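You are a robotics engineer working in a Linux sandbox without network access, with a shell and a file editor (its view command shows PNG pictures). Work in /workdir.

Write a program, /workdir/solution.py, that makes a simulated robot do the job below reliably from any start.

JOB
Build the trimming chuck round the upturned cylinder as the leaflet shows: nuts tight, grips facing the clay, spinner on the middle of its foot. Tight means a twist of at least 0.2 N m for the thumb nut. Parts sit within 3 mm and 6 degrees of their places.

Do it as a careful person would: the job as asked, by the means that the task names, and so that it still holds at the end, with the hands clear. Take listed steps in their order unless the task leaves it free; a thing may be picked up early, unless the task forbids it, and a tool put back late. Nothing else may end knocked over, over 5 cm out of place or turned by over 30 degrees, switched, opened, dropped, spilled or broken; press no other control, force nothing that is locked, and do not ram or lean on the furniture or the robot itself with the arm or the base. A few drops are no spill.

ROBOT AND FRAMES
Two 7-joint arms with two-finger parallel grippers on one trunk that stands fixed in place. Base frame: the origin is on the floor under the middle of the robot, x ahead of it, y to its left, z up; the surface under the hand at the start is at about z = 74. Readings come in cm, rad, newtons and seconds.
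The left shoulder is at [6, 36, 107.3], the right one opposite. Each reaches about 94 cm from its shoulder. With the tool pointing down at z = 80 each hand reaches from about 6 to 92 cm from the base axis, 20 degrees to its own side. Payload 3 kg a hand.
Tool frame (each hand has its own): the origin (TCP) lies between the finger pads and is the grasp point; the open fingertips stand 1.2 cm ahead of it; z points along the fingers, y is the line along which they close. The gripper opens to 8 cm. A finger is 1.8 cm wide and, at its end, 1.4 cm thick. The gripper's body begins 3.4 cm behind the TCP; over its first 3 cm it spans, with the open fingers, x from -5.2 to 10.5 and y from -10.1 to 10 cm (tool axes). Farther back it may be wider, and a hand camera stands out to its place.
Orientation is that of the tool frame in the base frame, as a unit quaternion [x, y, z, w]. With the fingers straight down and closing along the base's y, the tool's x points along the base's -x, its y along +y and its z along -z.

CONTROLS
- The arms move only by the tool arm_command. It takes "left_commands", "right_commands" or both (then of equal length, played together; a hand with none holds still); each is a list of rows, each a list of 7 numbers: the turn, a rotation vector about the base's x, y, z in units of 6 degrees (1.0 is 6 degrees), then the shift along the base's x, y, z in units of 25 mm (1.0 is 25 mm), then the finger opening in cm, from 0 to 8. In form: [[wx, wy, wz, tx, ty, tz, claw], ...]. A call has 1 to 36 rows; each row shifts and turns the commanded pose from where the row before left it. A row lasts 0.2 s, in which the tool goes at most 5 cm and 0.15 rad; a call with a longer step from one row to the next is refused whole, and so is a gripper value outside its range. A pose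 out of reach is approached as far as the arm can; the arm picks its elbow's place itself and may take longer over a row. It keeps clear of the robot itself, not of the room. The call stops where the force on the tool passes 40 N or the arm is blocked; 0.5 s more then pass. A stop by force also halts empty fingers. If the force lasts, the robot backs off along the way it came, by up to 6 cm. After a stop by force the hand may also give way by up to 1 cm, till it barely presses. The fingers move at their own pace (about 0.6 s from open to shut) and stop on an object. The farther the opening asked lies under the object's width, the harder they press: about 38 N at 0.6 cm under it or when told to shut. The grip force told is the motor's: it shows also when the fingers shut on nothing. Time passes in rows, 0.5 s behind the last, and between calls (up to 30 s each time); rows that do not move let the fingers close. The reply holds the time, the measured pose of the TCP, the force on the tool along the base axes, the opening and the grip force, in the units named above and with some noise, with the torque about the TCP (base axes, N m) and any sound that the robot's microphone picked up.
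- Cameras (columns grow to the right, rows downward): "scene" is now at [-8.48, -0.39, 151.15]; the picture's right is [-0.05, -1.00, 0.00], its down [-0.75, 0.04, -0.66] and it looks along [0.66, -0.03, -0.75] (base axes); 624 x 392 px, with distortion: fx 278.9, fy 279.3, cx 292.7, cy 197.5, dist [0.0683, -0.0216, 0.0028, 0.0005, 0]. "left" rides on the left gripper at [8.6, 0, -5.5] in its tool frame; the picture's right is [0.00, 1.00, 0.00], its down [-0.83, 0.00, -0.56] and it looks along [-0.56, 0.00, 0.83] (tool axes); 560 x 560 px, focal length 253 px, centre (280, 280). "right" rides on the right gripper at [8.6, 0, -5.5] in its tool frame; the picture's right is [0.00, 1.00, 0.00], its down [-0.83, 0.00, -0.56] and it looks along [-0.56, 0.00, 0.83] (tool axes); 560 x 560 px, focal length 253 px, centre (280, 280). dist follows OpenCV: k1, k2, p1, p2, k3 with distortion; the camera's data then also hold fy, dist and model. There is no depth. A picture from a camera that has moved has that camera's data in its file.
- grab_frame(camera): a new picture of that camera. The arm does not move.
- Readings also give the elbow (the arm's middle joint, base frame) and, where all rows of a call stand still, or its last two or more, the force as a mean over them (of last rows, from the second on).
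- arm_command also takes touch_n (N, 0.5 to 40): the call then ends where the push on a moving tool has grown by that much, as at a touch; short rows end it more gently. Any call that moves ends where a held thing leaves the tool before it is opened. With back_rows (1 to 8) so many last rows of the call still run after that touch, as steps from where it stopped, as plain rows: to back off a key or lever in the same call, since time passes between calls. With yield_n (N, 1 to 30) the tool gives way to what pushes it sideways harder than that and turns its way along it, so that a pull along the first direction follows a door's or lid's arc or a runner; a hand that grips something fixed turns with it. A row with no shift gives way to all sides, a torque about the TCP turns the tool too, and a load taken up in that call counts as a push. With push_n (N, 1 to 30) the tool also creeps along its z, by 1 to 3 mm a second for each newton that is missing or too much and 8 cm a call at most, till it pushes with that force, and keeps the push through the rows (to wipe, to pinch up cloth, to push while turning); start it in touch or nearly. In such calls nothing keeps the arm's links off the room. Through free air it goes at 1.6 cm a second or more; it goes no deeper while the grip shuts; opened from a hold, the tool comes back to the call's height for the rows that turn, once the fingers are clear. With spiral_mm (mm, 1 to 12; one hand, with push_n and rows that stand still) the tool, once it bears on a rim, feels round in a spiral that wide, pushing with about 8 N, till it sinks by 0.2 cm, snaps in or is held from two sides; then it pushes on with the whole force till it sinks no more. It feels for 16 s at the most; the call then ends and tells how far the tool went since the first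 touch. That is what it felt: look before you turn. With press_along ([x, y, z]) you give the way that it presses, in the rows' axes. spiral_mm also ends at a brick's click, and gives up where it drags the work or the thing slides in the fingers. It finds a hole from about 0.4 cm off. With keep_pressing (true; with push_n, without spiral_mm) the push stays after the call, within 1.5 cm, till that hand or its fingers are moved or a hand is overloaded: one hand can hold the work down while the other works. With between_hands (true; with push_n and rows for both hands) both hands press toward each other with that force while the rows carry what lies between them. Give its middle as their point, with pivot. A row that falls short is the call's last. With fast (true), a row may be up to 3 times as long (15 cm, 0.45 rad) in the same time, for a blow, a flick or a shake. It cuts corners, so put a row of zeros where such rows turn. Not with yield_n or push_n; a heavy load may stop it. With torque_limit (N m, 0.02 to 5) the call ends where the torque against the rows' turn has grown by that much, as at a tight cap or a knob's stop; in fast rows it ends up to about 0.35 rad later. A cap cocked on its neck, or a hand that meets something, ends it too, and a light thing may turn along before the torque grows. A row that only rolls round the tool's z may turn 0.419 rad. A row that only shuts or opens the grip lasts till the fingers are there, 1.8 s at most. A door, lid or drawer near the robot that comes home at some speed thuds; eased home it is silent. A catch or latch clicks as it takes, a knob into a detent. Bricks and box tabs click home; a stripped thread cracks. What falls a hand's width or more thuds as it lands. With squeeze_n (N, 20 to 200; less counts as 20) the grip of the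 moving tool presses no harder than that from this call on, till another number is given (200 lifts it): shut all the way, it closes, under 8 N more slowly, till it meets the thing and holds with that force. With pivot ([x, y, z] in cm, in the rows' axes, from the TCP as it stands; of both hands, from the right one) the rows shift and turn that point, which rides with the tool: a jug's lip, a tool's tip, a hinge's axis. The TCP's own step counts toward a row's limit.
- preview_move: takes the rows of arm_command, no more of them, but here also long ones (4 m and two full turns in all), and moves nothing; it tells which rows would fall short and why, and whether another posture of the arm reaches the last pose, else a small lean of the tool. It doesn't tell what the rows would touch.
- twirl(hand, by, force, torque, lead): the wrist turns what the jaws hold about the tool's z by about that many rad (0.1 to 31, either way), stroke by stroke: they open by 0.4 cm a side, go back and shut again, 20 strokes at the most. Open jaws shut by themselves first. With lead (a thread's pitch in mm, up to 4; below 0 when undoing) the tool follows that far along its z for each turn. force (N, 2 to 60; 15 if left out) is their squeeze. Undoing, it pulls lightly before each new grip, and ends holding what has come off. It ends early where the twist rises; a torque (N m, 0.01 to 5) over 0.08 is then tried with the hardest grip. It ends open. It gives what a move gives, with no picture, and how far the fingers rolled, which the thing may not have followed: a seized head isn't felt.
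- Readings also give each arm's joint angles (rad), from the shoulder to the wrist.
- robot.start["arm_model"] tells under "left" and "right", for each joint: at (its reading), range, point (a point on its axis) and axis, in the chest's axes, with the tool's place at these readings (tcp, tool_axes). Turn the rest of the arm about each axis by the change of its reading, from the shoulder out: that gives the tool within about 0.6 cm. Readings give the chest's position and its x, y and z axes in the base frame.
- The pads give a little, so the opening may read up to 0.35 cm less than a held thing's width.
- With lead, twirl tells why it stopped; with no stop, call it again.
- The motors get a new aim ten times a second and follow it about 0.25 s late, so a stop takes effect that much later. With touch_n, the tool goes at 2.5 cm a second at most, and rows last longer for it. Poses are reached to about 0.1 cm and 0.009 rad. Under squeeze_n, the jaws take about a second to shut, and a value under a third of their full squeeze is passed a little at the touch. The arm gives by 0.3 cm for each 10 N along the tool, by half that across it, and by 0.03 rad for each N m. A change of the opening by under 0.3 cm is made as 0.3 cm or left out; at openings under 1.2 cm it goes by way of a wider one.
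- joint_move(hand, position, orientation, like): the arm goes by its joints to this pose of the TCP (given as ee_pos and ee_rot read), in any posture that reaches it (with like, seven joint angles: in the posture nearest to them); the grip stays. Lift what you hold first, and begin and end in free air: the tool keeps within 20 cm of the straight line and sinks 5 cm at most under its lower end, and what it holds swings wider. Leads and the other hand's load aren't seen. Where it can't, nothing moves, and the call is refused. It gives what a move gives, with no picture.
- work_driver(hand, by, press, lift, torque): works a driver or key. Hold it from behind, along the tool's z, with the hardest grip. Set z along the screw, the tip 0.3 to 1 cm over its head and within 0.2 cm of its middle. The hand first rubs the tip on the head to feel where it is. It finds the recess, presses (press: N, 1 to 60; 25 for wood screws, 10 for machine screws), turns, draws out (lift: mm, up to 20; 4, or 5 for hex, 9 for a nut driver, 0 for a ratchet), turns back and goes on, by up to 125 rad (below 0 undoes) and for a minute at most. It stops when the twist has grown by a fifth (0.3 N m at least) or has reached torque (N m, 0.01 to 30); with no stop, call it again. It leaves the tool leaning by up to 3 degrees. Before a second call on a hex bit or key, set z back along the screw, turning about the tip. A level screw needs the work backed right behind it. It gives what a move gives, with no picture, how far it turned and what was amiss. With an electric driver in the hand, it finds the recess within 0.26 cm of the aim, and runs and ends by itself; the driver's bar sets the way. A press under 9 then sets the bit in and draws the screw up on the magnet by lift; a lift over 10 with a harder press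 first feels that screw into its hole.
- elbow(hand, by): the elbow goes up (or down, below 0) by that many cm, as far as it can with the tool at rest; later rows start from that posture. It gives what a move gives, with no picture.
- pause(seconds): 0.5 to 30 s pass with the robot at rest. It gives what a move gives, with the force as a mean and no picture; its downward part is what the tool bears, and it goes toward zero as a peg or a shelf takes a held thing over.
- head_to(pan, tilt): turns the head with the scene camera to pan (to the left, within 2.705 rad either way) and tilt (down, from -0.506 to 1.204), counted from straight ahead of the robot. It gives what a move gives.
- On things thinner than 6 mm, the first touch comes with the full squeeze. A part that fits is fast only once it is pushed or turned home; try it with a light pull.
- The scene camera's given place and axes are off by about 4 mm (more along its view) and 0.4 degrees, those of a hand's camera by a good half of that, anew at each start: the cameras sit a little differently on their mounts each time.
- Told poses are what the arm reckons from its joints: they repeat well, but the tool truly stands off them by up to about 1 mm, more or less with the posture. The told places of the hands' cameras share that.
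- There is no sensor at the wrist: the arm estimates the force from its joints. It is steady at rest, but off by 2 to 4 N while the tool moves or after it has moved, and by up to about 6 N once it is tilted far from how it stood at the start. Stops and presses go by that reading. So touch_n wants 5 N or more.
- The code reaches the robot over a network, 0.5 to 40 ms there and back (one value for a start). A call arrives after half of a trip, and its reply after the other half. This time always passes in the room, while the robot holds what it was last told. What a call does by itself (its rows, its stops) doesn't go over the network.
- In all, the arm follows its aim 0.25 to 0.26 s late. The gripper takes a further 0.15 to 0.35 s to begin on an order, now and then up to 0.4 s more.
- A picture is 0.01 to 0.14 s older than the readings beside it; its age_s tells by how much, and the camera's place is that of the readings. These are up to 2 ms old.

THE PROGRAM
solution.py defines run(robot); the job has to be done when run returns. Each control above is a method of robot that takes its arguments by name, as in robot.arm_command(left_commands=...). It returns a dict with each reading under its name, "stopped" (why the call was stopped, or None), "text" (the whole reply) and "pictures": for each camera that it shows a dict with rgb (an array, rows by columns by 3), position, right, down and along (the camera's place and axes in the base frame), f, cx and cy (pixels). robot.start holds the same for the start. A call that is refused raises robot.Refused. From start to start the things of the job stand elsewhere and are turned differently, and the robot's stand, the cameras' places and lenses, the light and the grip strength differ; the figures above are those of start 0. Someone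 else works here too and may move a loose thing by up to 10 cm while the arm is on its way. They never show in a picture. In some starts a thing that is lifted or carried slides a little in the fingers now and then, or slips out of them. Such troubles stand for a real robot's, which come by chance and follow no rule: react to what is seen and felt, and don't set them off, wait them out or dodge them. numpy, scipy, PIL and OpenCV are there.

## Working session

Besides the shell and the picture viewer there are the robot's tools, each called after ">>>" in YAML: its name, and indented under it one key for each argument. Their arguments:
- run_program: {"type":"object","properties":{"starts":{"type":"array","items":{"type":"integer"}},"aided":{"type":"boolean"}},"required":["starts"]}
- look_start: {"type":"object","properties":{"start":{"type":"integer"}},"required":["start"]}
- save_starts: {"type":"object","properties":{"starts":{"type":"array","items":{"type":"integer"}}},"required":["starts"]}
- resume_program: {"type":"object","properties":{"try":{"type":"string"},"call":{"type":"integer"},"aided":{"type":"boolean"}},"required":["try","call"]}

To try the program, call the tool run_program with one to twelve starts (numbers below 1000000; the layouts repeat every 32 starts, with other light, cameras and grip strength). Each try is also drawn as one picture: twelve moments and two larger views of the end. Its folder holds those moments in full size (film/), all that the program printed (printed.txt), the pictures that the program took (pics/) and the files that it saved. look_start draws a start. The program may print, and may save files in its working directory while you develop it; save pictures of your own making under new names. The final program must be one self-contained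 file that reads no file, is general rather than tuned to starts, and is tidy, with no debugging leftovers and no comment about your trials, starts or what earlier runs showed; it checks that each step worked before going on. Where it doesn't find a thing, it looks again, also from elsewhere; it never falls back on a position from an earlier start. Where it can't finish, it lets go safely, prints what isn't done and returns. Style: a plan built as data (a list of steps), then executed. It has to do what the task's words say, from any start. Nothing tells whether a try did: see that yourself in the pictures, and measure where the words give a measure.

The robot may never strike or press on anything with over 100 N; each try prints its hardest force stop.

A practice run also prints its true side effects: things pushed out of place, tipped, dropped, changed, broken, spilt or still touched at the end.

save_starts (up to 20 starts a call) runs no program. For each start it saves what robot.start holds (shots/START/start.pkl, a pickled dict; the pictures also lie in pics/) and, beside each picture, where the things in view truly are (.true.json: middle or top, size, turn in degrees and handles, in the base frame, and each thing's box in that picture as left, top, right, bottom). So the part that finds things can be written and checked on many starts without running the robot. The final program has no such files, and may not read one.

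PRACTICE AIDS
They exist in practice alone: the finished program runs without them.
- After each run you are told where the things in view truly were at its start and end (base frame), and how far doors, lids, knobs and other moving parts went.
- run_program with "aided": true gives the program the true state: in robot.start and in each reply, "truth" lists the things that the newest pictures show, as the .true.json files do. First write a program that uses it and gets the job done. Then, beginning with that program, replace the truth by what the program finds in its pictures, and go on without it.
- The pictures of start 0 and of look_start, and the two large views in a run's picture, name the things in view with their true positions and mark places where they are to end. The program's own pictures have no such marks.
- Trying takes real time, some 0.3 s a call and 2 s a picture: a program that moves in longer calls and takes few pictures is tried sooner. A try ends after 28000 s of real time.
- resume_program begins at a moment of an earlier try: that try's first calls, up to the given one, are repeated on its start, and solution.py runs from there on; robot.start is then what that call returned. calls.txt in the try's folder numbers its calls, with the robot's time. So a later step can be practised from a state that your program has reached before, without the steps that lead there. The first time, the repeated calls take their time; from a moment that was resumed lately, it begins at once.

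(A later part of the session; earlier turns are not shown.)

```bash
cd /workdir && sed -n 1,420p solution.py
```

```text
"""Build the trimming chuck round the upturned cylinder, in the order of the leaflet.

The hand cameras find every part by fitting its shape to the edges in their pictures.  Each
step of PLAN then takes a part (by way of the table if it has to be turned over or handed to
the other arm), measures how it sits in the fingers, sets it in by touch and looks whether it
is home.  Lengths are in cm and angles in degrees; poses are 4 x 4 matrices.
"""
import contextlib
import copy
import functools
import itertools
from collections import namedtuple

import cv2
import numpy as np
from scipy import ndimage
from scipy.spatial import ConvexHull
from scipy.spatial.transform import Rotation

# ------------------------------------------------------------------------------- geometry

X, Y, Z = np.eye(3)


def turn(axis, degrees):
    return spin(np.multiply.outer(degrees, axis))


def rotvec(R):
    return Rotation.from_matrix(R).as_rotvec(degrees=True)


def spin(vector):
    return Rotation.from_rotvec(vector, degrees=True).as_matrix()


def pose(R=np.eye(3), p=(0, 0, 0)):
    T = np.zeros(np.broadcast_shapes(np.shape(R)[:-2], np.shape(p)[:-1]) + (4, 4))
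    T[..., :3, :3], T[..., :3, 3], T[..., 3, 3] = R, p, 1
    return T


def inverse(T):
    return np.linalg.inv(T)


def shifted(T, by):
    return pose(T[..., :3, :3], T[..., :3, 3] + by)


def apart(A, B):
    """Distance and angle between poses."""
    cosine = ((A[..., :3, :3] * B[..., :3, :3]).sum((-1, -2)) - 1) / 2
    return norm(A[..., :3, 3] - B[..., :3, 3]), np.degrees(np.arccos(np.clip(cosine, -1, 1)))


def close(A, B, distance, degrees):
    gap, twist = apart(A, B)
    return (gap < distance) & (twist < degrees)


def apply(T, points):
    return np.asarray(points) @ T[:3, :3].T + T[:3, 3]


def norm(v):
    return np.linalg.norm(v, axis=-1)


def unit(v):
    return v / np.maximum(norm(v), 1e-9)[..., None]


def dot(a, b):
    return (a * b).sum(-1)


def angle(a, b):
    return np.degrees(np.arccos(np.clip(dot(unit(a), unit(b)), -1, 1)))


def bearing(v):
    return np.degrees(np.arctan2(v[1], v[0]))


def wrap(degrees, period=360):
    return (degrees + period / 2) % period - period / 2


def align(a, b):
    """The least rotation that takes direction a to direction b."""
    return turn(unit(np.cross(a, b)), angle(a, b))


def lattice(*axes):
    return np.stack(np.meshgrid(*axes, indexing='ij'), -1).reshape(-1, len(axes)).astype(float)


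def span(half, step):
    return np.arange(-round(half / step), round(half / step) + 1) * step


def circle(radius, z, sides=36, x=0.0, phase=0.0):
    a = np.radians(phase) + np.arange(sides) * 2 * np.pi / sides
    return np.c_[x + radius * np.cos(a), radius * np.sin(a), np.full(sides, z)]


def square(side, z, x=0.0):
    return circle(side / np.sqrt(2), z, 4, x, 45)


class Solid:
    """The convex hull of some points.  berth is the least and the wished distance of a hand from it."""

    def __init__(self, *points, berth=(0.08, 0.6)):
        points, self.berth = np.vstack(points), berth
        hull = ConvexHull(points)
        self.corners = points[hull.vertices]
        self.planes = np.unique(hull.equations.round(5), axis=0)
        self.centre = (self.corners.min(0) + self.corners.max(0)) / 2
        self.radius = norm(self.corners - self.centre).max()
        normals = hull.equations[:, :3]
        self.edges = [(*points[np.intersect1d(hull.simplices[i], hull.simplices[j])], normals[i], normals[j])
                      for i, near in enumerate(hull.neighbors) for j in near
                      if j > i and normals[i] @ normals[j] < 0.99999]
        self.facets = list(zip(points[hull.simplices], normals))

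    def at(self, T):
        """A copy in pose T, good for distances and sight lines."""
        other = copy.copy(self)
        normals = self.planes[:, :3] @ T[:3, :3].T
        other.planes = np.c_[normals, self.planes[:, 3] - normals @ T[:3, 3]]
        other.corners, other.centre = apply(T, self.corners), apply(T, self.centre)
        return other

    def distance(self, points):
        return np.transpose(points @ self.planes[:, :3].T + self.planes[:, 3]).copy().max(0)

    def hides(self, eye, points, grown=0.0):
        """Which sight lines from the eye to the points pass through this solid."""
        gap = self.planes[:, :3] @ eye + self.planes[:, 3] - grown
        rate = self.planes[:, :3] @ (points - eye).T + 1e-12
        t = -gap[:, None] / rate
        return np.where(rate < 0, t, 0).max(0, initial=0) < np.where(rate > 0, t, 1).min(0, initial=1)

    def surface(self, step):
        """Points about a step apart all over the solid, with their normals."""
        rows = []
        for (a, b, c), normal in self.facets:
            n = int(1.5 * max(norm(b - a), norm(c - a), norm(c - b)) / step) + 1
            uv = lattice(range(n + 1), range(n + 1)) / n
            points = a + uv[uv.sum(1) < 1.001] @ [b - a, c - a]
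            rows.append(np.c_[points, np.tile(normal, (len(points), 1))])
        rows = np.vstack([np.c_[self.corners, unit(self.corners - self.centre)]] + rows)
        return rows[np.unique((rows[:, :3] / step).round(), axis=0, return_index=True)[1]]


def box(xs, ys, zs, **options):
    return Solid(lattice(xs, ys, zs), **options)


def prism(radius, low, high, sides=36, x=0.0, phase=0.0):
    return Solid(circle(radius, low, sides, x, phase), circle(radius, high, sides, x, phase))


SMOOTH, CREASE, HOLE, LINE = range(4)


class Shape:
    """What a thing looks like: convex solids, a colour, and marks on its level faces.

    A mark is (outline, sort, side): a dark HOLE or a thin dark LINE, on a face that looks up
    (side 1) or down (side -1).  What lies within the solid bare lacks the colour.  Steel mirrors
    its surroundings, so only the face that is turned up stands out.
    """

    def __init__(self, solids, colour=None, marks=(), step=0.25, marks_only=False, bare=None):
        self.solids, self.colour = solids, colour
        self.corners = np.vstack([s.corners for s in solids])
        self.radius = norm(self.corners).max()
        lines = [(a, b, n, m, n + m, SMOOTH if n @ m > 0.9 else CREASE)
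                 for s in solids for a, b, n, m in s.edges if not marks_only]
        for outline, sort, side in marks:
            lines += [(a, b, side * Z, side * Z, (a + b) / 2 - outline.mean(0), sort)
                      for a, b in zip(outline, np.roll(outline, 1, 0))]
        rows = []
        for a, b, n, m, out, sort in lines:
            count = max(1, round(norm(b - a) / step))
            rows += [np.r_[a + (b - a) * (k + 0.5) / count, unit(b - a), n, m, unit(out), norm(b - a) / count, sort]
                     for k in range(count)]
        rows = np.array(rows)
        rows = rows[self.distance(rows[:, :3] + 0.03 * rows[:, 12:15] + 0.01 * rows[:, 6:9]) > 0]
        self.rim, self.vectors = rows[:, :3], rows[:, 3:15].reshape(-1, 4, 3)
        self.length, self.sort = rows[:, 15], rows[:, 16].astype(int)
        skin = np.vstack([s.surface(1.6 * step) for s in solids])
        skin = skin[self.distance(skin[:, :3] + 0.03 * skin[:, 3:]) > 0]
        self.skin, self.normals = skin[:, :3], skin[:, 3:]
        self.bare = bare.distance(self.skin) < 0 if bare else np.zeros(len(skin), bool)

    def distance(self, points):
        return np.min([s.distance(points) for s in self.solids], 0)

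    def at(self, T):
        return [s.at(T) for s in self.solids]


# ------------------------------------------------------------- the things and the gripper

TABLE, TABLE_REACH = 74.0, 63
BOARD_HEIGHT = 0.9
PLATE_HEIGHT, PLATE_RADIUS = 2.19, 11.5
STUD_RADIUS, STUD_HEIGHT = 9.4, 3.0
WAYS = (0, 120, -120)
STUDS = circle(STUD_RADIUS, 0, 3)
TABLE_TOP = box((-100, 300), (-300, 300), (0, TABLE))

# The plate's origin is the middle of its top, and its x runs through a stud and through a
# corner of the forty-sided rings that are engraved on it.
DISC = prism(PLATE_RADIUS, -PLATE_HEIGHT, 0, 48)
WAY = [prism(0.3, 0, STUD_HEIGHT, 20, STUD_RADIUS)] + [box((4.5, 10.7), (y - 0.25, y + 0.25), (0, 0.38))
                                                      for y in (1.63, -1.63)]
PLATE = Shape([DISC] + [Solid(s.corners @ turn(Z, a).T) for a in WAYS for s in WAY], step=0.5)
RINGS = Shape([DISC], None, [(circle(r, 0, 40), LINE, 1) for r in np.arange(4.49, 11, 1.5)], 0.35, marks_only=True)
BOARD = Shape([box((-13.5, 13.5), (-10.5, 10.5), (-BOARD_HEIGHT, 0))], 'wood', step=1.0)
RACK = box((8.5, 11.5), (-8.6, 8.6), (0, 1.8))
PEGS = [box((-9.9, -9.1), (y - 0.4, y + 0.4), (0, 0.9)) for y in (-6.5, 0, 6.5)]
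ROD_SLOTS = [pose(p=(10, y, 3)) for y in (-6.5, 0, 6.5)]
LEAFLET = Shape([Solid(lattice((-9.7, 9.7), (-21, 21), [0]), lattice([0], (-21, 21), [26.6]), berth=(0.7, 2))],
                step=1.5)

SLIDER = Shape([box((-3.35, 3.35), (-1.275, 1.275), (-0.9, 0.9))], 'blue',
               [(outline, HOLE, side) for side in (1, -1)
                for outline in (circle(0.45, 0.9 * side, 12, 2.0), square(1.44, 0.9 * side, -1.98))])
NUT = Shape([prism(1.287, -0.38, 0.74, 10), prism(0.85, -0.74, -0.38, 24)], 'yellow',
            [(circle(0.34, 0.74, 12), HOLE, 1), (circle(0.34, -0.74, 12), HOLE, -1)], step=0.2)
CUSHION = Shape([prism(2.865, -0.45, 0.45)], 'black')
ROD = Shape([box((-0.6, 0.6), (-0.6, 0.6), (-3, 3))], 'steel', step=0.15)
CHAMFER = 0.11  # round a rod's ends; the one that faces the camera is as bright as the top
CYLINDER = Shape([Solid(circle(2.56, -4.25), circle(2.69, -4.13), circle(2.69, 3.87), circle(2.5, 4.25))], 'clay',
                 [(circle(2.25, -4.25, 30), HOLE, -1)], step=0.4)
GRIP = Shape([box((-0.46, 1.9), (-1.18, 1.18), (-0.98, 0.98)),
              Solid(lattice((-0.46, -1.34), (-0.9, 0.9), (-0.97, 0.97)), lattice([-1.9], (-0.9, 0.9), (-0.47, 0.47)))],
             'red', [(square(1.5, -0.98, 0.72), HOLE, -1)], step=0.2)
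SPINNER = Shape([prism(1.87, -0.67, 0.52), prism(0.91, 0.52, 0.7, 24)], 'yellow', bare=prism(0.6, 0.6, 0.8))

DOWN = np.diag([-1.0, 1.0, -1.0])
CAMERA_MOUNT = pose(turn(Y, -34.23) @ turn(Z, 90), (8.57, 0, -5.46))
FINGER = [box((-0.9, 0.9), (0, 1.4), (-0.9, 1.2)),
          Solid(lattice((-0.9, 0.9), (0.7, 1.6), [-0.6]), lattice((-1.1, 1.1), (1.2, 2.8), [-3.4]))]
PALM = Solid(lattice((-1.9, 1.9), (-10.1, 10.1), [-3.4]), lattice((-3.2, 3.2), (-10.3, 10.3), [-10]))
BODY = [prism(4.5, -22, -10, 12), PALM, box((-5.2, -3), (-1.7, 1.7), (-8.2, -4.6)),
        Solid(apply(CAMERA_MOUNT, lattice((-1.2, 1.2), (-1.2, 1.2), (-2.6, -0.2)))),
        Solid(lattice([3], (-0.6, 0.6), (-9, -10.2)), lattice([9], (-0.6, 0.6), (-6.4, -7.6)))]


def finger_solids(width):
    return [s.at(pose(R) @ pose(p=width / 2 * Y)) for s in FINGER for R in (np.eye(3), turn(Z, 180))]


# A way to take a part: the line along which the fingers close, the part's width there, the
# points to close on, how far below them the fingertips may go, and whether the hold is good
# enough to mount the part with it.
Jaw = namedtuple('Jaw', 'axis width centres depths exact')


class Kind:
    """A kind of part.

    turns are its symmetries and rests the ways it can lie.  A match that is over clear, less the
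    doubt about its rest, counts as seeing it.  It is squeezed with squeeze newtons, slides travel cm
    into its place under push newtons, and is let go gap cm above its seat, or at most short cm
    higher.  Set down within settle degrees of a rest, it comes to lie in that rest.
    """

    def __init__(self, name, count, shape, jaws, sides=1, flips=False, rests=(), doubts=None, clear=0.35,
                 squeeze=40, travel=0.0, push=6, gap=0.0, short=0.25, settle=20):
        self.name, self.count, self.shape, self.jaws, self.clear = name, count, shape, jaws, clear
        self.squeeze, self.travel, self.push = squeeze, travel, push
        self.gap, self.short, self.settle = gap, short, settle
        self.turns = np.array([pose(turn(Z, 360 * k / sides) @ turn(X, over))
                               for over in (0, 180)[:1 + flips] for k in range(sides)])
        self.rests = [np.eye(3)] + [turn(axis, degrees) for axis, degrees in rests]
        self.doubts = doubts or [0] + [0.1] * len(rests)
        self.ups = np.array([self.turns[:, :3, :3] @ rest[2] for rest in self.rests])
        self.orientations = [[] for _ in self.rests]
        for (rest, kept), yaw in itertools.product(zip(self.rests, self.orientations), range(0, 360, 12)):
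            T = pose(turn(Z, yaw) @ rest)
            if all(apart(self.twin(T, pose(R)), pose(R))[1] > 7 for R in kept):
                kept.append(T[:3, :3])

    def height(self, R):
        """How high the middle is when the part lies on a level surface, turned by R."""
        return -(self.shape.corners @ R[2]).min()

    def twin(self, T, like):
        """Of the poses that look the same as T, the one that is nearest to another."""
        twins = T @ self.turns
        return twins[apart(twins, like)[1].argmin()]

    def lying(self, T):
        """The number of the rest that a pose is nearest to, and the way that is up in that rest."""
        ups = self.ups @ T[:3, :3].T
        rest, twin = np.unravel_index(ups[..., 2].argmax(), ups.shape[:2])
        return rest, ups[rest, twin]


SIDE, OTHER_SIDE, OVER, BACK = (X, 90), (X, -90), (X, 180), (Y, 90)
KINDS = {kind.name: kind for kind in [
    Kind('slider', 3, SLIDER, flips=True, rests=[SIDE], travel=3.0,
         jaws=[Jaw(Y, 2.6, [(0, 0, 0), (-1.2, 0, 0), (1.2, 0, 0), (-2.4, 0, 0), (2.4, 0, 0)], (0.3, 0), True),
               Jaw(X, 6.8, [(0, 0, 0)], (0.5, 0.1), False),
               Jaw(Z, 1.8, [(0, 0, 0), (-2, 0, 0), (2, 0, 0)], (0.2,), False)]),
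    Kind('nut', 3, NUT, clear=0.4, sides=10, rests=[SIDE, OVER], travel=0.65, settle=25,
         jaws=[Jaw(Y, 2.5, [(0, 0, 0.18)], (0.6, 0.35, 0.1), True),
               Jaw(Z, 1.5, [(0, 0, 0)], (0.6, 0.1), False)]),
    Kind('cushion', 1, CUSHION, clear=0.3, sides=24, flips=True, rests=[SIDE], squeeze=20, travel=0.35, gap=0.3,
         jaws=[Jaw(Y, 5.76, [(0, 0, 0), (0.5, 0, 0), (-0.5, 0, 0)], (0.22, 0.05), True)]),
    Kind('rod', 3, ROD, clear=0.25, sides=4, flips=True, rests=[SIDE], doubts=(0.2, 0),
         travel=1.8, short=0.9, settle=4,
         jaws=[Jaw(Y, 1.2, [(0, 0, 2.0)], (1.2, 0.3), True)]),
    Kind('cylinder', 1, CYLINDER, clear=0.2, sides=24, rests=[SIDE, OVER], doubts=(0, 0.03, 0.03),
         squeeze=20, short=0.5, settle=4,
         jaws=[Jaw(Y, 5.4, [(0, 0, 2.6), (0, 0, 1.0)], (1.2,), True),
               Jaw(Y, 5.4, [(0, 0, -2.6)], (1.2,), False)]),
    Kind('grip', 3, GRIP, rests=[SIDE, OTHER_SIDE, BACK, OVER], doubts=(0, 0.03, 0.03, 0.03, 0.03),
         travel=1.4, push=24, short=0.8,
         jaws=[Jaw(Y, 2.4, [(0.7, 0, 0), (1.1, 0, 0)], (0.55, 0.3, 0.05), True),
               Jaw(X, 3.8, [(0, 0, 0)], (0.6, 0.2), False),
               Jaw(Z, 2.0, [(0.7, 0, 0)], (0.6, 0.1), False)]),
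    Kind('spinner', 1, SPINNER, sides=24, rests=[SIDE, OVER], short=0.5, settle=12,
         jaws=[Jaw(Y, 3.74, [(0, 0, -0.07)], (0.33, 0.1), True)]),
]}


# --------------------------------------------------------------------------------- vision

def ramp(value, low, high):
    return np.clip((value - low) / (high - low), 0, 1)


# Colour classes from a = log(red / green), b = log(blue / green) and log brightness, all
# counted from the grey of the table.
COLOURS = {
    'blue': lambda a, b, light: ramp(b - a, 0.25, 0.55),
    'red': lambda a, b, light: ramp(a + 0.2 * np.minimum(b + 0.3, 0), 0.35, 0.6),
    'yellow': lambda a, b, light: ramp(-b - 1.5 * a, 0.1, 0.25) * ramp(-b, 0.05, 0.2),
    'wood': lambda a, b, light: ramp(-b, 0.14, 0.22) * ramp(-b, 0.6, 0.45) * ramp(a, 0.5, 0.35),
    'clay': lambda a, b, light: ramp(a - b, 0.07, 0.13) * ramp(a - b, 0.46, 0.36),
    'black': lambda a, b, light: ramp(light, -0.18, -0.4) * ramp(b - 0.25 * np.minimum(light + 0.7, 0), -0.02, 0.04)
    * ramp(np.abs(b - a), 0.35, 0.22),
    'steel': lambda a, b, light: ramp(np.abs(a - b), 0.35, 0.2) * ramp(light, -0.8, -0.55),
    'purple': lambda a, b, light: ramp(np.minimum(a, b), 0.15, 0.3),
    None: lambda a, b, light: 0 * a,
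}


class Camera:
    """What is learnt about a hand camera: its colour cast and how it truly sits on its mount."""

    def __init__(self):
        self.mount = np.eye(4)
        self.casts = []


class View:
    """One picture of a hand camera, with the pose of the tool that took it."""

    def __init__(self, picture, camera, width):
        axes = np.c_[picture['right'], picture['down'], picture['along']]
        self.told = pose(Rotation.from_matrix(axes).as_matrix(), picture['position'])
        self.tool = self.told @ inverse(CAMERA_MOUNT)
        self.camera = camera
        self.f, self.middle = picture['f'], np.array([picture['cx'], picture['cy']]) - 0.5
        self.rgb = cv2.GaussianBlur(picture['rgb'].astype(np.float32), (0, 0), 0.6)
        self.hand = [s.at(self.tool) for s in finger_solids(width) + [PALM]]
        self.maps = {}
        camera.casts.append(np.median(self.chroma()[:330:4, ::4, :2], (0, 1)))

    @property
    def frame(self):
        return self.told @ self.camera.mount

    @property
    def eye(self):
        return self.frame[:3, 3]

    def chroma(self):
        log = np.log(cv2.GaussianBlur(self.rgb, (0, 0), 0.5) + 4)
        light = log[..., 1] - np.median(log[:330:4, ::4, 1])
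        return np.dstack([log[..., 0] - log[..., 1], log[..., 2] - log[..., 1], light])

    def colour(self, name):
        if name not in self.maps:
            a, b, light = np.moveaxis(self.chroma(), 2, 0)
            cast = np.median(self.camera.casts[:6], 0)
            self.maps[name] = COLOURS[name](a - cast[0], b - cast[1], light).astype(np.float32)
        return self.maps[name]

    def edges(self, spread):
        """Edge strength in eight directions, spread over so many pixels."""
        if spread not in self.maps:
            log = np.log(cv2.GaussianBlur(self.rgb, (0, 0), 0.7) + 20)
            gx, gy = (cv2.Sobel(log, cv2.CV_32F, *order, scale=1 / 8) for order in ((1, 0), (0, 1)))
            xx, xy, yy = (gx * gx).mean(2), (gx * gy).mean(2), (gy * gy).mean(2)
            size, way = np.sqrt(xx + yy), np.arctan2(2 * xy, xx - yy)
            strength = size ** 2 / (size ** 2 + 0.025 ** 2)
            disc = cv2.getStructuringElement(cv2.MORPH_ELLIPSE, (2 * spread + 1,) * 2)
            self.maps[spread] = np.array([
                cv2.dilate((255 * strength * ramp(np.cos(way - k * np.pi / 4), 0.5, 0.9)).astype(np.uint8), disc)
                for k in range(8)])
        return self.maps[spread]

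    def project(self, points):
        local = apply(inverse(self.frame), points)
        depth = np.maximum(local[..., 2], 0.01)
        return local[..., :2] / depth[..., None] * self.f + self.middle, depth

    def inside(self, pixels):
        return ((pixels > 4) & (pixels < 2 * self.middle - 4)).all(-1)
```

```bash
cd /workdir && sed -n 420,900p solution.py
```

```text
    def sees(self, points, screens=()):
        """Which points lie in the picture with neither the hand nor a screen before them."""
        seen, eye = self.inside(self.project(points)[0]), self.eye
        rays = unit(points - eye)
        solids = self.hand + list(screens)
        offsets = np.array([solid.centre for solid in solids]) - eye
        radii = np.array([solid.radius for solid in solids])
        square_tangents = (offsets ** 2).sum(1) - radii ** 2
        grazed = offsets @ rays.T > np.where(square_tangents > 0, np.sqrt(np.abs(square_tangents)), -1e9)[:, None]
        for k in np.flatnonzero(grazed.any(1)):
            some = seen & grazed[k]
            seen[some] = ~solids[k].hides(eye, points[some] - 0.12 * rays[some], 0.03)
        return seen

    def sample(self, image, pixels):
        pixels = np.clip(pixels, -9, 2000).astype(np.float32)
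        return cv2.remap(image, pixels, None, cv2.INTER_LINEAR, borderMode=cv2.BORDER_REPLICATE)


Trace = namedtuple('Trace', 'points pixels normal pull sort outline weight')


def trace(shape, T, view, screens=()):
    """The edge points that a shape in pose T shows in a view.

    normal points across the edge in the picture; pull is the shift along it per cm of motion.
    """
    eye, points = view.eye, apply(T, shape.rim)
    along, one, two, out = np.moveaxis(shape.vectors @ T[:3, :3].T, 1, 0)
    ray = unit(eye - points)
    facing = np.sort([(one * ray).sum(1), (two * ray).sum(1)], 0)
    outline = (facing[0] <= 0) & (facing[1] > 0) & (shape.sort <= CREASE)
    keep = outline | (shape.sort == CREASE) & (facing[0] > 0.1) | (shape.sort > CREASE) & (facing[0] > 0.25)
    plane = np.cross(ray, along)
    visible_length = shape.length * norm(plane)
    if shape.colour == 'steel':
        outline, end = keep & (np.maximum(one[:, 2], two[:, 2]) > 0.7), np.abs(shape.vectors[:, 0, 2]) < 0.5
        out = np.where(outline[:, None], np.where(one[:, 2:] > two[:, 2:], two, one), out)
        near = dot(out, ray) > 0.3
        points -= CHAMFER * np.where(near[:, None], one + two - out, out) * (outline & end)[:, None]
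        visible_length *= np.where(outline, np.where(end, 1 - 0.4 * near, 0.4), 0.2)
    plane = unit(plane) * np.sign((plane * out).sum(1))[:, None]
    keep[keep] = view.sees(points[keep], screens) if keep.any() else False
    if len(shape.solids) > 1:
        for solid in shape.at(T):
            keep[keep] = ~solid.hides(eye, points[keep] + 0.03 * (ray + plane)[keep], -0.01)
            some = keep & outline
            outline[some] = ~solid.hides(eye, points[some] + 0.1 * plane[some] - 30 * ray[some], -0.01)
    pixels, depth = view.project(points[keep])
    across = (plane[keep] @ view.frame[:3, :3])[:, :2]
    pull = plane[keep] * (view.f / depth / np.maximum(norm(across), 0.1))[:, None]
    weight = np.minimum(visible_length[keep] * view.f / depth / 5, 1)
    return Trace(points[keep], pixels, unit(across), pull, shape.sort[keep], outline[keep], weight)


def measure(shape, view, edge, reach):
    """Offset in pixels of the likeliest edge within reach of each traced point, and how clear it is."""
    steps = span(reach + 2, 0.5)
    across = edge.pixels[:, None] + steps[:, None] * edge.normal[:, None]
    along = edge.normal[:, None, ::-1] * [1, -1]
    strip = sum(view.sample(view.rgb, across + k * along) for k in (-1.2, 0, 1.2)) / 3
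    strip /= strip.mean((1, 2), keepdims=True) + 20
    slope = strip[:, 5:-3] - strip[:, 3:-5]
    size = np.sqrt((slope ** 2).mean(2))
    grey = strip.mean(2)
    line = edge.sort == LINE
    size[line] = np.maximum((grey[:, :-8] + grey[:, 8:]) / 2 - grey[:, 4:-4], 0)[line]
    trust = np.ones_like(size)
    hole = edge.sort == HOLE
    trust[hole] = np.where(slope.mean(2) > 0, 1, 0.25)[hole]
    if shape.colour not in (None, 'steel', 'black'):
        tint = view.sample(view.colour(shape.colour), across)
        inner, outer = tint[:, :-8], tint[:, 8:]
        trust[edge.outline] = (0.3 + 0.4 * inner + 0.3 * np.maximum(inner - outer, 0))[edge.outline]
    steps = steps[4:-4]
    peak = np.zeros(size.shape, bool)
    peak[:, 1:-1] = (size[:, 1:-1] >= size[:, :-2]) & (size[:, 1:-1] > size[:, 2:])
    merit = peak * trust * size / (size + 0.06) * np.exp(-(steps / reach) ** 2)
    rows, best = np.arange(len(size)), merit.argmax(1).clip(1, len(steps) - 2)
    before, top, after = (size[rows, best + k] for k in (-1, 0, 1))
    offset = steps[best] + 0.25 * np.clip((before - after) / (before - 2 * top + after - 1e-9), -1, 1)
    return offset, peak[rows, best] * trust[rows, best] * top ** 2 / (top ** 2 + 0.02 ** 2)


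def sightings(shape, T, views, screens, slack):
    """Per view: the traced edges, their measured offsets and their weights in a fit."""
    for view in views:
        edge = trace(shape, T, view, screens)
        if len(edge.points) > 5:
            reach = np.clip(slack * np.median(norm(edge.pull)), 2, 14)
            offset, clear = measure(shape, view, edge, reach)
            yield view, edge, offset, edge.weight * clear, reach


FREE = (1, 1, 1, 15, 15, 15)
LEVEL = (1, 1, 0.02, 0.2, 0.2, 15)


def fit(shape, T, views, screens=(), sigma=FREE, axes=np.eye(3), slack=0.5):
    """Refine a pose.  sigma says how far it may be off along and about the given axes."""
    start, change = T, np.zeros(7)
    prior = np.diag(1 / np.r_[sigma, 0.25] ** 2)
    for share in (1, 1, 0.7, 0.5, 0.3, 0.15, 0, 0):
        rows = []
        for _, edge, offset, weight, reach in sightings(shape, T, views, screens, share * slack):
            lever = np.cross(edge.points - T[:3, 3], edge.pull) * np.radians(1)
            rows.append(np.c_[edge.pull @ axes, lever @ axes, edge.outline, offset - change[6] * edge.outline,
                              weight, np.full(len(offset), reach)])
        if not rows:
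            break
        J, offset, weight, reach = np.split(np.vstack(rows), [7, 8, 9], 1)
        step = np.zeros(7)
        for tolerance in (0.6, 0.4, 0.25):
            robust = weight / (1 + ((offset - J @ step[:, None]) / (tolerance * reach)) ** 2) ** 2 / (0.4 * reach) ** 2
            step = np.linalg.solve(J.T @ (robust * J) + prior, (J.T @ (robust * offset))[:, 0] - prior @ change)
        change += step
        T = pose(spin(axes @ change[3:6]) @ start[:3, :3], start[:3, 3] + axes @ change[:3])
    return T


def match(shape, T, views, screens=()):
    """How well the pictures bear out a pose: about 1 if they do, 0 or less if not; None if unseen."""
    gain = outline = tint = tinted = 0.0
    stains = []
    for view, edge, offset, weight, _ in sightings(shape, T, views, screens, 0):
        doubt = np.where(edge.outline | (edge.sort > CREASE), 0.35, 0.15)
        gain += (weight * np.exp(-(offset / 1.1) ** 2) - doubt * edge.weight).sum()
        outline += edge.weight[edge.outline | (edge.sort == LINE)].sum()
        skin, normals = apply(T, shape.skin), shape.normals @ T[:3, :3].T
        shown = (dot(normals, unit(view.eye - skin)) > 0.2) & ((normals[:, 2] > 0.5) | (shape.colour != 'steel'))
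        shown[shown] = view.sees(skin[shown], screens)
        if shown.any():
            pixels = view.project(skin[shown])[0][:, None]
            coloured = view.sample(view.colour(shape.colour), pixels)
            glare = view.sample(view.rgb, pixels).max(-1) > 248
            tint += np.maximum(coloured, glare).mean() * weight.sum()
            tinted += weight.sum()
            stains += list(coloured[shape.bare[shown], 0])
    if outline < 4:
        return None
    lacking = max(0, 0.7 - tint / (tinted + 1e-6)) if shape.colour else 0
    return gain / outline - lacking - 0.5 * ramp(np.mean(stains or 0), 0.6, 0.9)


def sweep(shape, R, centres, views, screens=(), slack=0.2):
    """A quick, rough match for one orientation at many places near each other."""
    middle = centres.mean(0)
    total, count = np.zeros(len(centres)), 3.0
    for view in views:
        edge = trace(shape, pose(R, middle), view, screens)
        if len(edge.points) < 6:
            continue
        some = np.random.default_rng(0).permutation(len(edge.points))[:90]
        edge = Trace(*(field[some] for field in edge))
        spread = int(np.clip(round(slack * np.median(norm(edge.pull))), 1, 4))
        pixels = view.project(centres[:, None] - middle + edge.points)[0]
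        column, row = np.moveaxis(pixels.round().astype(int).clip(0, len(view.rgb) - 1), 2, 0)
        way = np.round(np.arctan2(edge.normal[:, 1], edge.normal[:, 0]) / (np.pi / 8)).astype(int) % 8
        value = view.edges(spread)[way, row, column] / 255
        if shape.colour not in (None, 'steel'):
            inner, outer = (view.sample(view.colour(shape.colour), pixels + side * (spread + 1) * edge.normal)
                            for side in (-1, 1))
            value += edge.outline * (inner - 0.7 * outer)
        total += (value - 0.3) @ edge.weight
        count += edge.weight[edge.outline].sum()
    return total / count


def colour_map(colour, points, views, screens=()):
    """How much each point is of a colour, over all views that show it; nearer views count more."""
    total, count = np.zeros(len(points)), np.full(len(points), 1e-9)
    for view in views:
        column, row = view.project(points)[0].round().astype(int).clip(0, len(view.rgb) - 1).T
        weight = view.sees(points, screens) / norm(points - view.eye) ** 4
        total += weight * view.colour(colour)[row, column]
        count += weight
    return total / count


def calibrate(camera, guess, plate, views, screens):
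    """Fit how a camera sits on its mount, from a guess of its shift, to views of the plate's rings.

    Returns (match, the camera's mount, the plate's pose).
    """
    change, camera.mount = np.r_[guess, np.zeros(7)], pose(p=guess)
    prior = np.diag(1 / np.array([0.3, 0.3, 0.3, 0.3, 0.3, 0.3, 1, 1, 0.06, 1]) ** 2)
    start = plate = fit(PLATE, plate, views, screens, LEVEL)
    for slack in (0.5, 0.5, 0.4, 0.3, 0.2, 0.1, 0, 0):
        rows = []
        for view, edge, offset, weight, reach in sightings(RINGS, plate, views, PLATE.at(plate)[1:], slack):
            R = view.frame[:3, :3]
            lever = np.cross(edge.points - view.eye, edge.pull) * np.radians(1)
            yaw = np.cross(edge.points - plate[:3, 3], edge.pull) @ Z * np.radians(1)
            rows.append(np.c_[-edge.pull @ R, -lever @ R, edge.pull, yaw, offset, weight, np.full(len(offset), reach)])
        J, offset, weight, reach = np.split(np.vstack(rows), [10, 11, 12], 1)
        step = np.zeros(10)
        for tolerance in (0.8, 0.4, 0.25):
            robust = weight / (1 + ((offset - J @ step[:, None]) / (tolerance * reach)) ** 2) ** 2 / (0.6 * reach) ** 2
            step = np.linalg.solve(J.T @ (robust * J) + prior, (J.T @ (robust * offset))[:, 0] - prior @ change)
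        change += step
        camera.mount = pose(spin(change[3:6]), change[:3])
        plate = shifted(start, change[6:9]) @ pose(turn(Z, change[9]))
    return match(RINGS, plate, views, PLATE.at(plate)[1:]) or -1, camera.mount, plate


# ---------------------------------------------------------------------- what is on the table

class Trouble(Exception):
    """Something did not go as planned."""


class Moved(Trouble):
    """The plate has to be found again."""


class Jammed(Trouble):
    """A part does not go in, so those that are mounted have to be checked."""


class Hopeless(Exception):
    """The job cannot be finished."""


class Part:
    """A part: loose at pose T, or mounted, with its seat given in the plate's frame.

    In a hand, T is its pose in the tool frame, and seen is the pose that best fits its picture:
    the two differ because the grip squashes it.
    """

    def __init__(self, kind, T):
        self.kind, self.T, self.seat, self.seen = kind, T, None, T

    def solids(self):
        return self.kind.shape.at(self.T)

    @property
    def middle(self):
        return self.T[:3, 3]

    @property
    def upright(self):
        return self.kind.lying(self.T)[0] == 0


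def peaks(values, points, spacing, least):
    """The points of highest value, some way apart, best first."""
    values = values.copy()
    while values.max() > least:
        best = points[values.argmax()]
        yield best
        values[norm(points - best) < spacing] = least


def table_points(step, height):
    """A grid over the table, and the shape of a picture of it."""
    xs, ys = np.arange(31, 102, step), np.arange(-84, 84, step)
    return lattice(xs, ys, [height]), (len(xs), len(ys))


def views_of(point, views, screens=(), count=3):
    """The nearest views that show a point."""
    around = point + circle(1.0, 0.5, 6)
    showing = [view for view in views if view.sees(around, screens).mean() > 0.6]
    return sorted(showing, key=lambda view: norm(view.eye - point))[:count]


def best_fit(shape, starts, views, screens, sigma, slack, keep):
    """Sweep each (orientation, centres) start, refine the best few and return (match, pose)."""
    swept = []
    for R, centres in starts:
        scores = sweep(shape, R, centres, views, screens, slack / 2)
        swept.append((scores.max(), pose(R, centres[scores.argmax()])))
    swept.sort(key=first, reverse=True)
    fitted = [fit(shape, T, views, screens, sigma, slack=slack) for _, T in swept[:keep]]
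    return max(((match(shape, T, views, screens) or -1, T) for T in fitted), key=first)


def first(pair):
    return pair[0]


class World:
    """The plate, the parts and whatever the hands must keep clear of."""

    def __init__(self):
        self.plate, self.plate_solids, self.parts = None, [], []
        self.boards, self.furniture, self.walls, self.cloth = [], [], [], []
        self.leaflet, self.slots = None, []

    def set_plate(self, T):
        self.plate, self.plate_solids = T, PLATE.at(T)
        for part in self.mounted():
            part.T = T @ part.seat

    def screens(self, *without):
        """What may stand in a camera's way."""
        return self.plate_solids + self.clutter(*without)

    def clutter(self, *without):
        return self.furniture + [solid for part in self.parts if part not in without for solid in part.solids()]

    @contextlib.contextmanager
    def lacking(self, parts):
        """The table as it would be without some parts."""
        everything, self.parts = self.parts, [part for part in self.parts if part not in parts]
        yield
        self.parts = everything

    def loose(self, kind=None):
        return [part for part in self.parts if part.seat is None and kind in (None, part.kind)]

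    def mounted(self):
        return [part for part in self.parts if part.seat is not None]

    def occupant(self, seat):
        return next((part for part in self.mounted() if close(part.seat, seat, 1, 181)), None)

    def obstacles(self, *without):
        return self.screens(*without) + self.boards + self.walls + self.cloth + [TABLE_TOP]

    def room(self, point):
        return min((wall.distance(point) for wall in self.walls), default=100)

    def ground(self, points):
        """The height of the surface under each point."""
        heights = np.full(len(points), TABLE)
        for solid in self.boards + self.plate_solids[:1]:
            over = solid.distance(points * [1, 1, 0] + solid.centre[2] * Z) < 0
            heights[over] = solid.corners[:, 2].max()
        return heights

    def find_boards(self, views):
        """Find the two boards and the rack on the left one.  Returns the point between them."""
        points, shape = table_points(1.0, TABLE + BOARD_HEIGHT)
        wood = cv2.blur(colour_map('wood', points, views).reshape(shape), (21, 27)).ravel()
        boards = []
        for middle in itertools.islice(peaks(wood, points, 30, 0.35), 2):
            starts = [(turn(Z, yaw), middle + lattice(span(4, 0.5), span(4, 0.5), [0])) for yaw in range(-44, 45, 4)]
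            boards.append(best_fit(BOARD, starts, views_of(middle, views, count=4), (), LEVEL, 1.0, 3)[1])
        if len(boards) < 2:
            raise Trouble('the boards were not found')
        left = max(boards, key=lambda T: T[1, 3])
        self.boards = [solid for T in boards for solid in BOARD.at(T)]
        self.furniture = [solid.at(left) for solid in [RACK] + PEGS] + [self.leaflet] * bool(self.leaflet)
        self.slots = [left @ slot for slot in ROD_SLOTS]
        return (boards[0][:3, 3] + boards[1][:3, 3]) / 2

    def find_fixtures(self, views):
        """Find the boards, the plate between them, the leaflet, the walls and the cloth."""
        self.leaflet = None
        self.find_plate(self.find_boards(views), views)
        middle = self.plate[:3, 3] * [1, 1, 0] + [25, 0, TABLE]
        starts = [(turn(Z, yaw), middle + lattice(span(10, 0.5), span(10, 0.5), [0])) for yaw in range(-12, 13, 3)]
        leaflet = best_fit(LEAFLET, starts, views_of(middle - 10 * X, views, count=6), (), LEVEL, 1.0, 3)[1]
        self.leaflet = LEAFLET.at(leaflet)[0]
        self.furniture.append(self.leaflet)
        self.walls = [box((leaflet[0, 3] + 9, 300), (-300, 300), (0, 300), berth=(1, 3))]

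        points, shape = table_points(1.0, TABLE)
        purple = (colour_map('purple', points, views).reshape(shape) > 0.5).sum(0) > 8
        if purple.any():
            self.walls.append(box((-100, 300), (-300, points[:shape[1], 1][purple].max()), (0, 300), berth=(1, 4)))
        self.cloth = []
        self.find_cloth(views)

    def find_plate(self, near, views):
        """Look for the plate around a point: by its rim, then by its studs and rails."""
        middle = near * [1, 1, 0] + (TABLE + PLATE_HEIGHT) * Z
        views = views_of(middle, views, self.furniture, 4)
        for reach, step, yaws in ((12, 0.5, [0]), (1, 0.25, range(-60, 60, 3))):
            starts = [(turn(Z, yaw), middle + lattice(span(reach, step), span(reach, step), [0])) for yaw in yaws]
            good, T = best_fit(PLATE, starts, views, self.furniture, LEVEL, 2 * step, 4)
            middle = T[:3, 3]
        if good < 0.1:
            raise Trouble('the plate was not found')
        if self.plate is not None:
            T = min((T @ pose(turn(Z, way)) for way in WAYS), key=lambda twin: apart(twin, self.plate)[1])
        self.set_plate(T)

    def refit_plate(self, views, screens):
        """Measure the plate anew in close views, by its rings."""
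        level = pose(turn(Z, bearing(self.plate[:, 0])), [*self.plate[:2, 3], TABLE + PLATE_HEIGHT])
        found = []
        for start in (level, fit(PLATE, level, views, screens, LEVEL, slack=0.8)):
            before = screens + PLATE.at(start)[1:]
            T = fit(RINGS, start, views, before, (0.3, 0.3, 0.1, 0.2, 0.2, 2), slack=0.2)
            found.append(((match(RINGS, T, views, before) or -1) + (match(PLATE, T, views, screens) or 0), T))
        good, T = max(found, key=first)
        if good < 0.2:
            raise Moved('the plate is not where it was')
        self.set_plate(T)

    def find_cloth(self, views):
        """Wrap each large yellow heap, sector by sector, in solids that rise from its rim."""
        points, shape = table_points(1.0, TABLE + 1)
        yellow = colour_map('yellow', points, views, self.furniture).reshape(shape) > 0.5
        heaps, _ = ndimage.label(ndimage.binary_opening(ndimage.binary_fill_holes(yellow), np.ones((3, 3))))
        points[:, 2] += np.minimum(1.5 * ndimage.distance_transform_edt(heaps), 4).ravel()
        for heap in np.flatnonzero(np.bincount(heaps.ravel())[1:] > 80) + 1:
            tops = points[heaps.ravel() == heap]
            for way in range(0, 360, 45):
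                sector = tops[np.abs(wrap(bearing((tops - tops.mean(0)).T) - way)) < 30]
                feet = (sector[:, None] * [1, 1, 0] + square(0.6, TABLE - 3)).reshape(-1, 3)
                self.cloth += [Solid(sector, feet, berth=(-0.8, 1))] if len(sector) else []

    def slot_at(self, kind, point):
        return next((slot for slot in self.slots if kind.shape is ROD and norm(slot[:3, 3] - point) < 1), None)

    def locate(self, kind, near, views, screens, reach=1.5):
        """The likeliest pose of a part of some kind near a point, as (match, pose)."""
        views = views_of(near, views, screens)
        if not views:
            return -1, pose(p=near)
        if self.slot_at(kind, near) is not None:
            slot = self.slot_at(kind, near)
            start = slot[:3, :3], slot[:3, 3] + lattice(span(0.6, 0.1), span(0.6, 0.1), [0])
            good, T = best_fit(ROD, [start], views, screens, (0.3, 0.3, 0.003, 0.01, 0.01, 3), 0.2, 1)
            return good + 0.15, T
        screens = [solid for solid in screens if any(
            solid.hides(view.eye, near[None], kind.shape.radius + reach)[0] for view in views)]
        grid = near * [1, 1, 0] + lattice(span(reach, 0.25), span(reach, 0.25), [0])
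        around = circle(kind.shape.radius, 0, 24)
        heights = self.ground(near + around)
        stances = [(np.eye(3), grid + self.ground(grid)[:, None] * Z)]
        if np.ptp(heights) > 0:
            edge = unit(np.cross((heights - heights.mean()) @ around, Z))
            stances += [(turn(edge, tilt), grid + heights.min() * Z) for tilt in (12, 24)]
        found = []
        for rest, orientations in enumerate(kind.orientations):
            starts = [(tilt @ R, feet + kind.height(tilt @ R) * Z)
                      for tilt, feet in stances[:1 if rest else None] for R in orientations]
            rough = best_fit(kind.shape, starts, views, screens, FREE, 0.5, 3)[1]
            found.append(self.rested(kind, rough, views, screens))
        return max(((good - kind.doubts[kind.lying(T)[0]], T) for good, T in found), key=first)

    def rested(self, kind, T, views, screens):
        """Refine a pose: level on its surface, unless the pictures clearly show it otherwise."""
        T = fit(kind.shape, T, views, screens)
        under = self.ground(apply(T, kind.shape.corners))
        R = align(kind.lying(T)[1], Z) @ T[:3, :3]
        ray = T[:3, 3] - np.mean([view.eye for view in views], 0)
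        middle = T[:3, 3] + ray * (under.max() + kind.height(R) - T[2, 3]) / ray[2]
        level = fit(kind.shape, pose(R, middle), views, screens, LEVEL)
        good, tilted = (match(kind.shape, guess, views, screens) or -1 for guess in (level, T))
        tilted -= (0.05 if np.ptp(under) > 0 else 0.2) + (apply(T, kind.shape.corners)[:, 2].min() < under.min() - 0.5)
        good, T = max(good, tilted), level if good > tilted or close(level, T, 0.35, 3) else T
        sunk = max([(solid.distance(apply(T, 0.7 * kind.shape.skin)) < -0.05).mean() for solid in screens] + [0])
        return good - (sunk > 0.45), T

    def follow(self, part, views):
        """Measure a loose part anew in close views.  Returns whether it is still there."""
        kind, screens = part.kind, self.screens(part)
        good, T = self.locate(kind, part.middle, views, screens)
        if self.slot_at(kind, part.middle) is None:
            again, near = self.rested(kind, part.T, views, screens)
            doubt = 0 if kind.shape is ROD else kind.doubts[kind.lying(near)[0]]
            good, T = max((again - doubt, near), (good, T), key=first)
        latest = match(kind.shape, T, views[-1:], screens)
        good = good if latest is None else min(good, latest + 0.25)
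        if good > kind.clear:
            part.T = kind.twin(T, part.T)
        return good > kind.clear

    def spots(self, kind, views, screens):
        """Where a part of some kind may be: by its colour, or, if it is a rod, in the rack or by its outline."""
        points, shape = table_points(5 if kind.shape is ROD else 0.5, 0)
        points[:, 2] = self.ground(points) + kind.height(np.eye(3))
        if kind.shape is not ROD:
            tint = colour_map(kind.shape.colour, points, views, screens).reshape(shape)
            size = 2 * int(1.2 * kind.shape.radius) + 1
            values = (cv2.blur(tint, (size, size)) - cv2.blur(tint, (3 * size + 2,) * 2)).ravel()
        else:
            yield from (slot[:3, 3] for slot in self.slots)
            values = np.zeros(len(points))
            for k, middle in enumerate(points):
                near = views_of(middle, views, screens, 2)
                tile = middle * [1, 1, 0] + lattice(span(2.5, 0.25), span(2.5, 0.25), [0])
                tile[:, 2] = self.ground(tile)
                for R in itertools.chain(*kind.orientations) if near else ():
```

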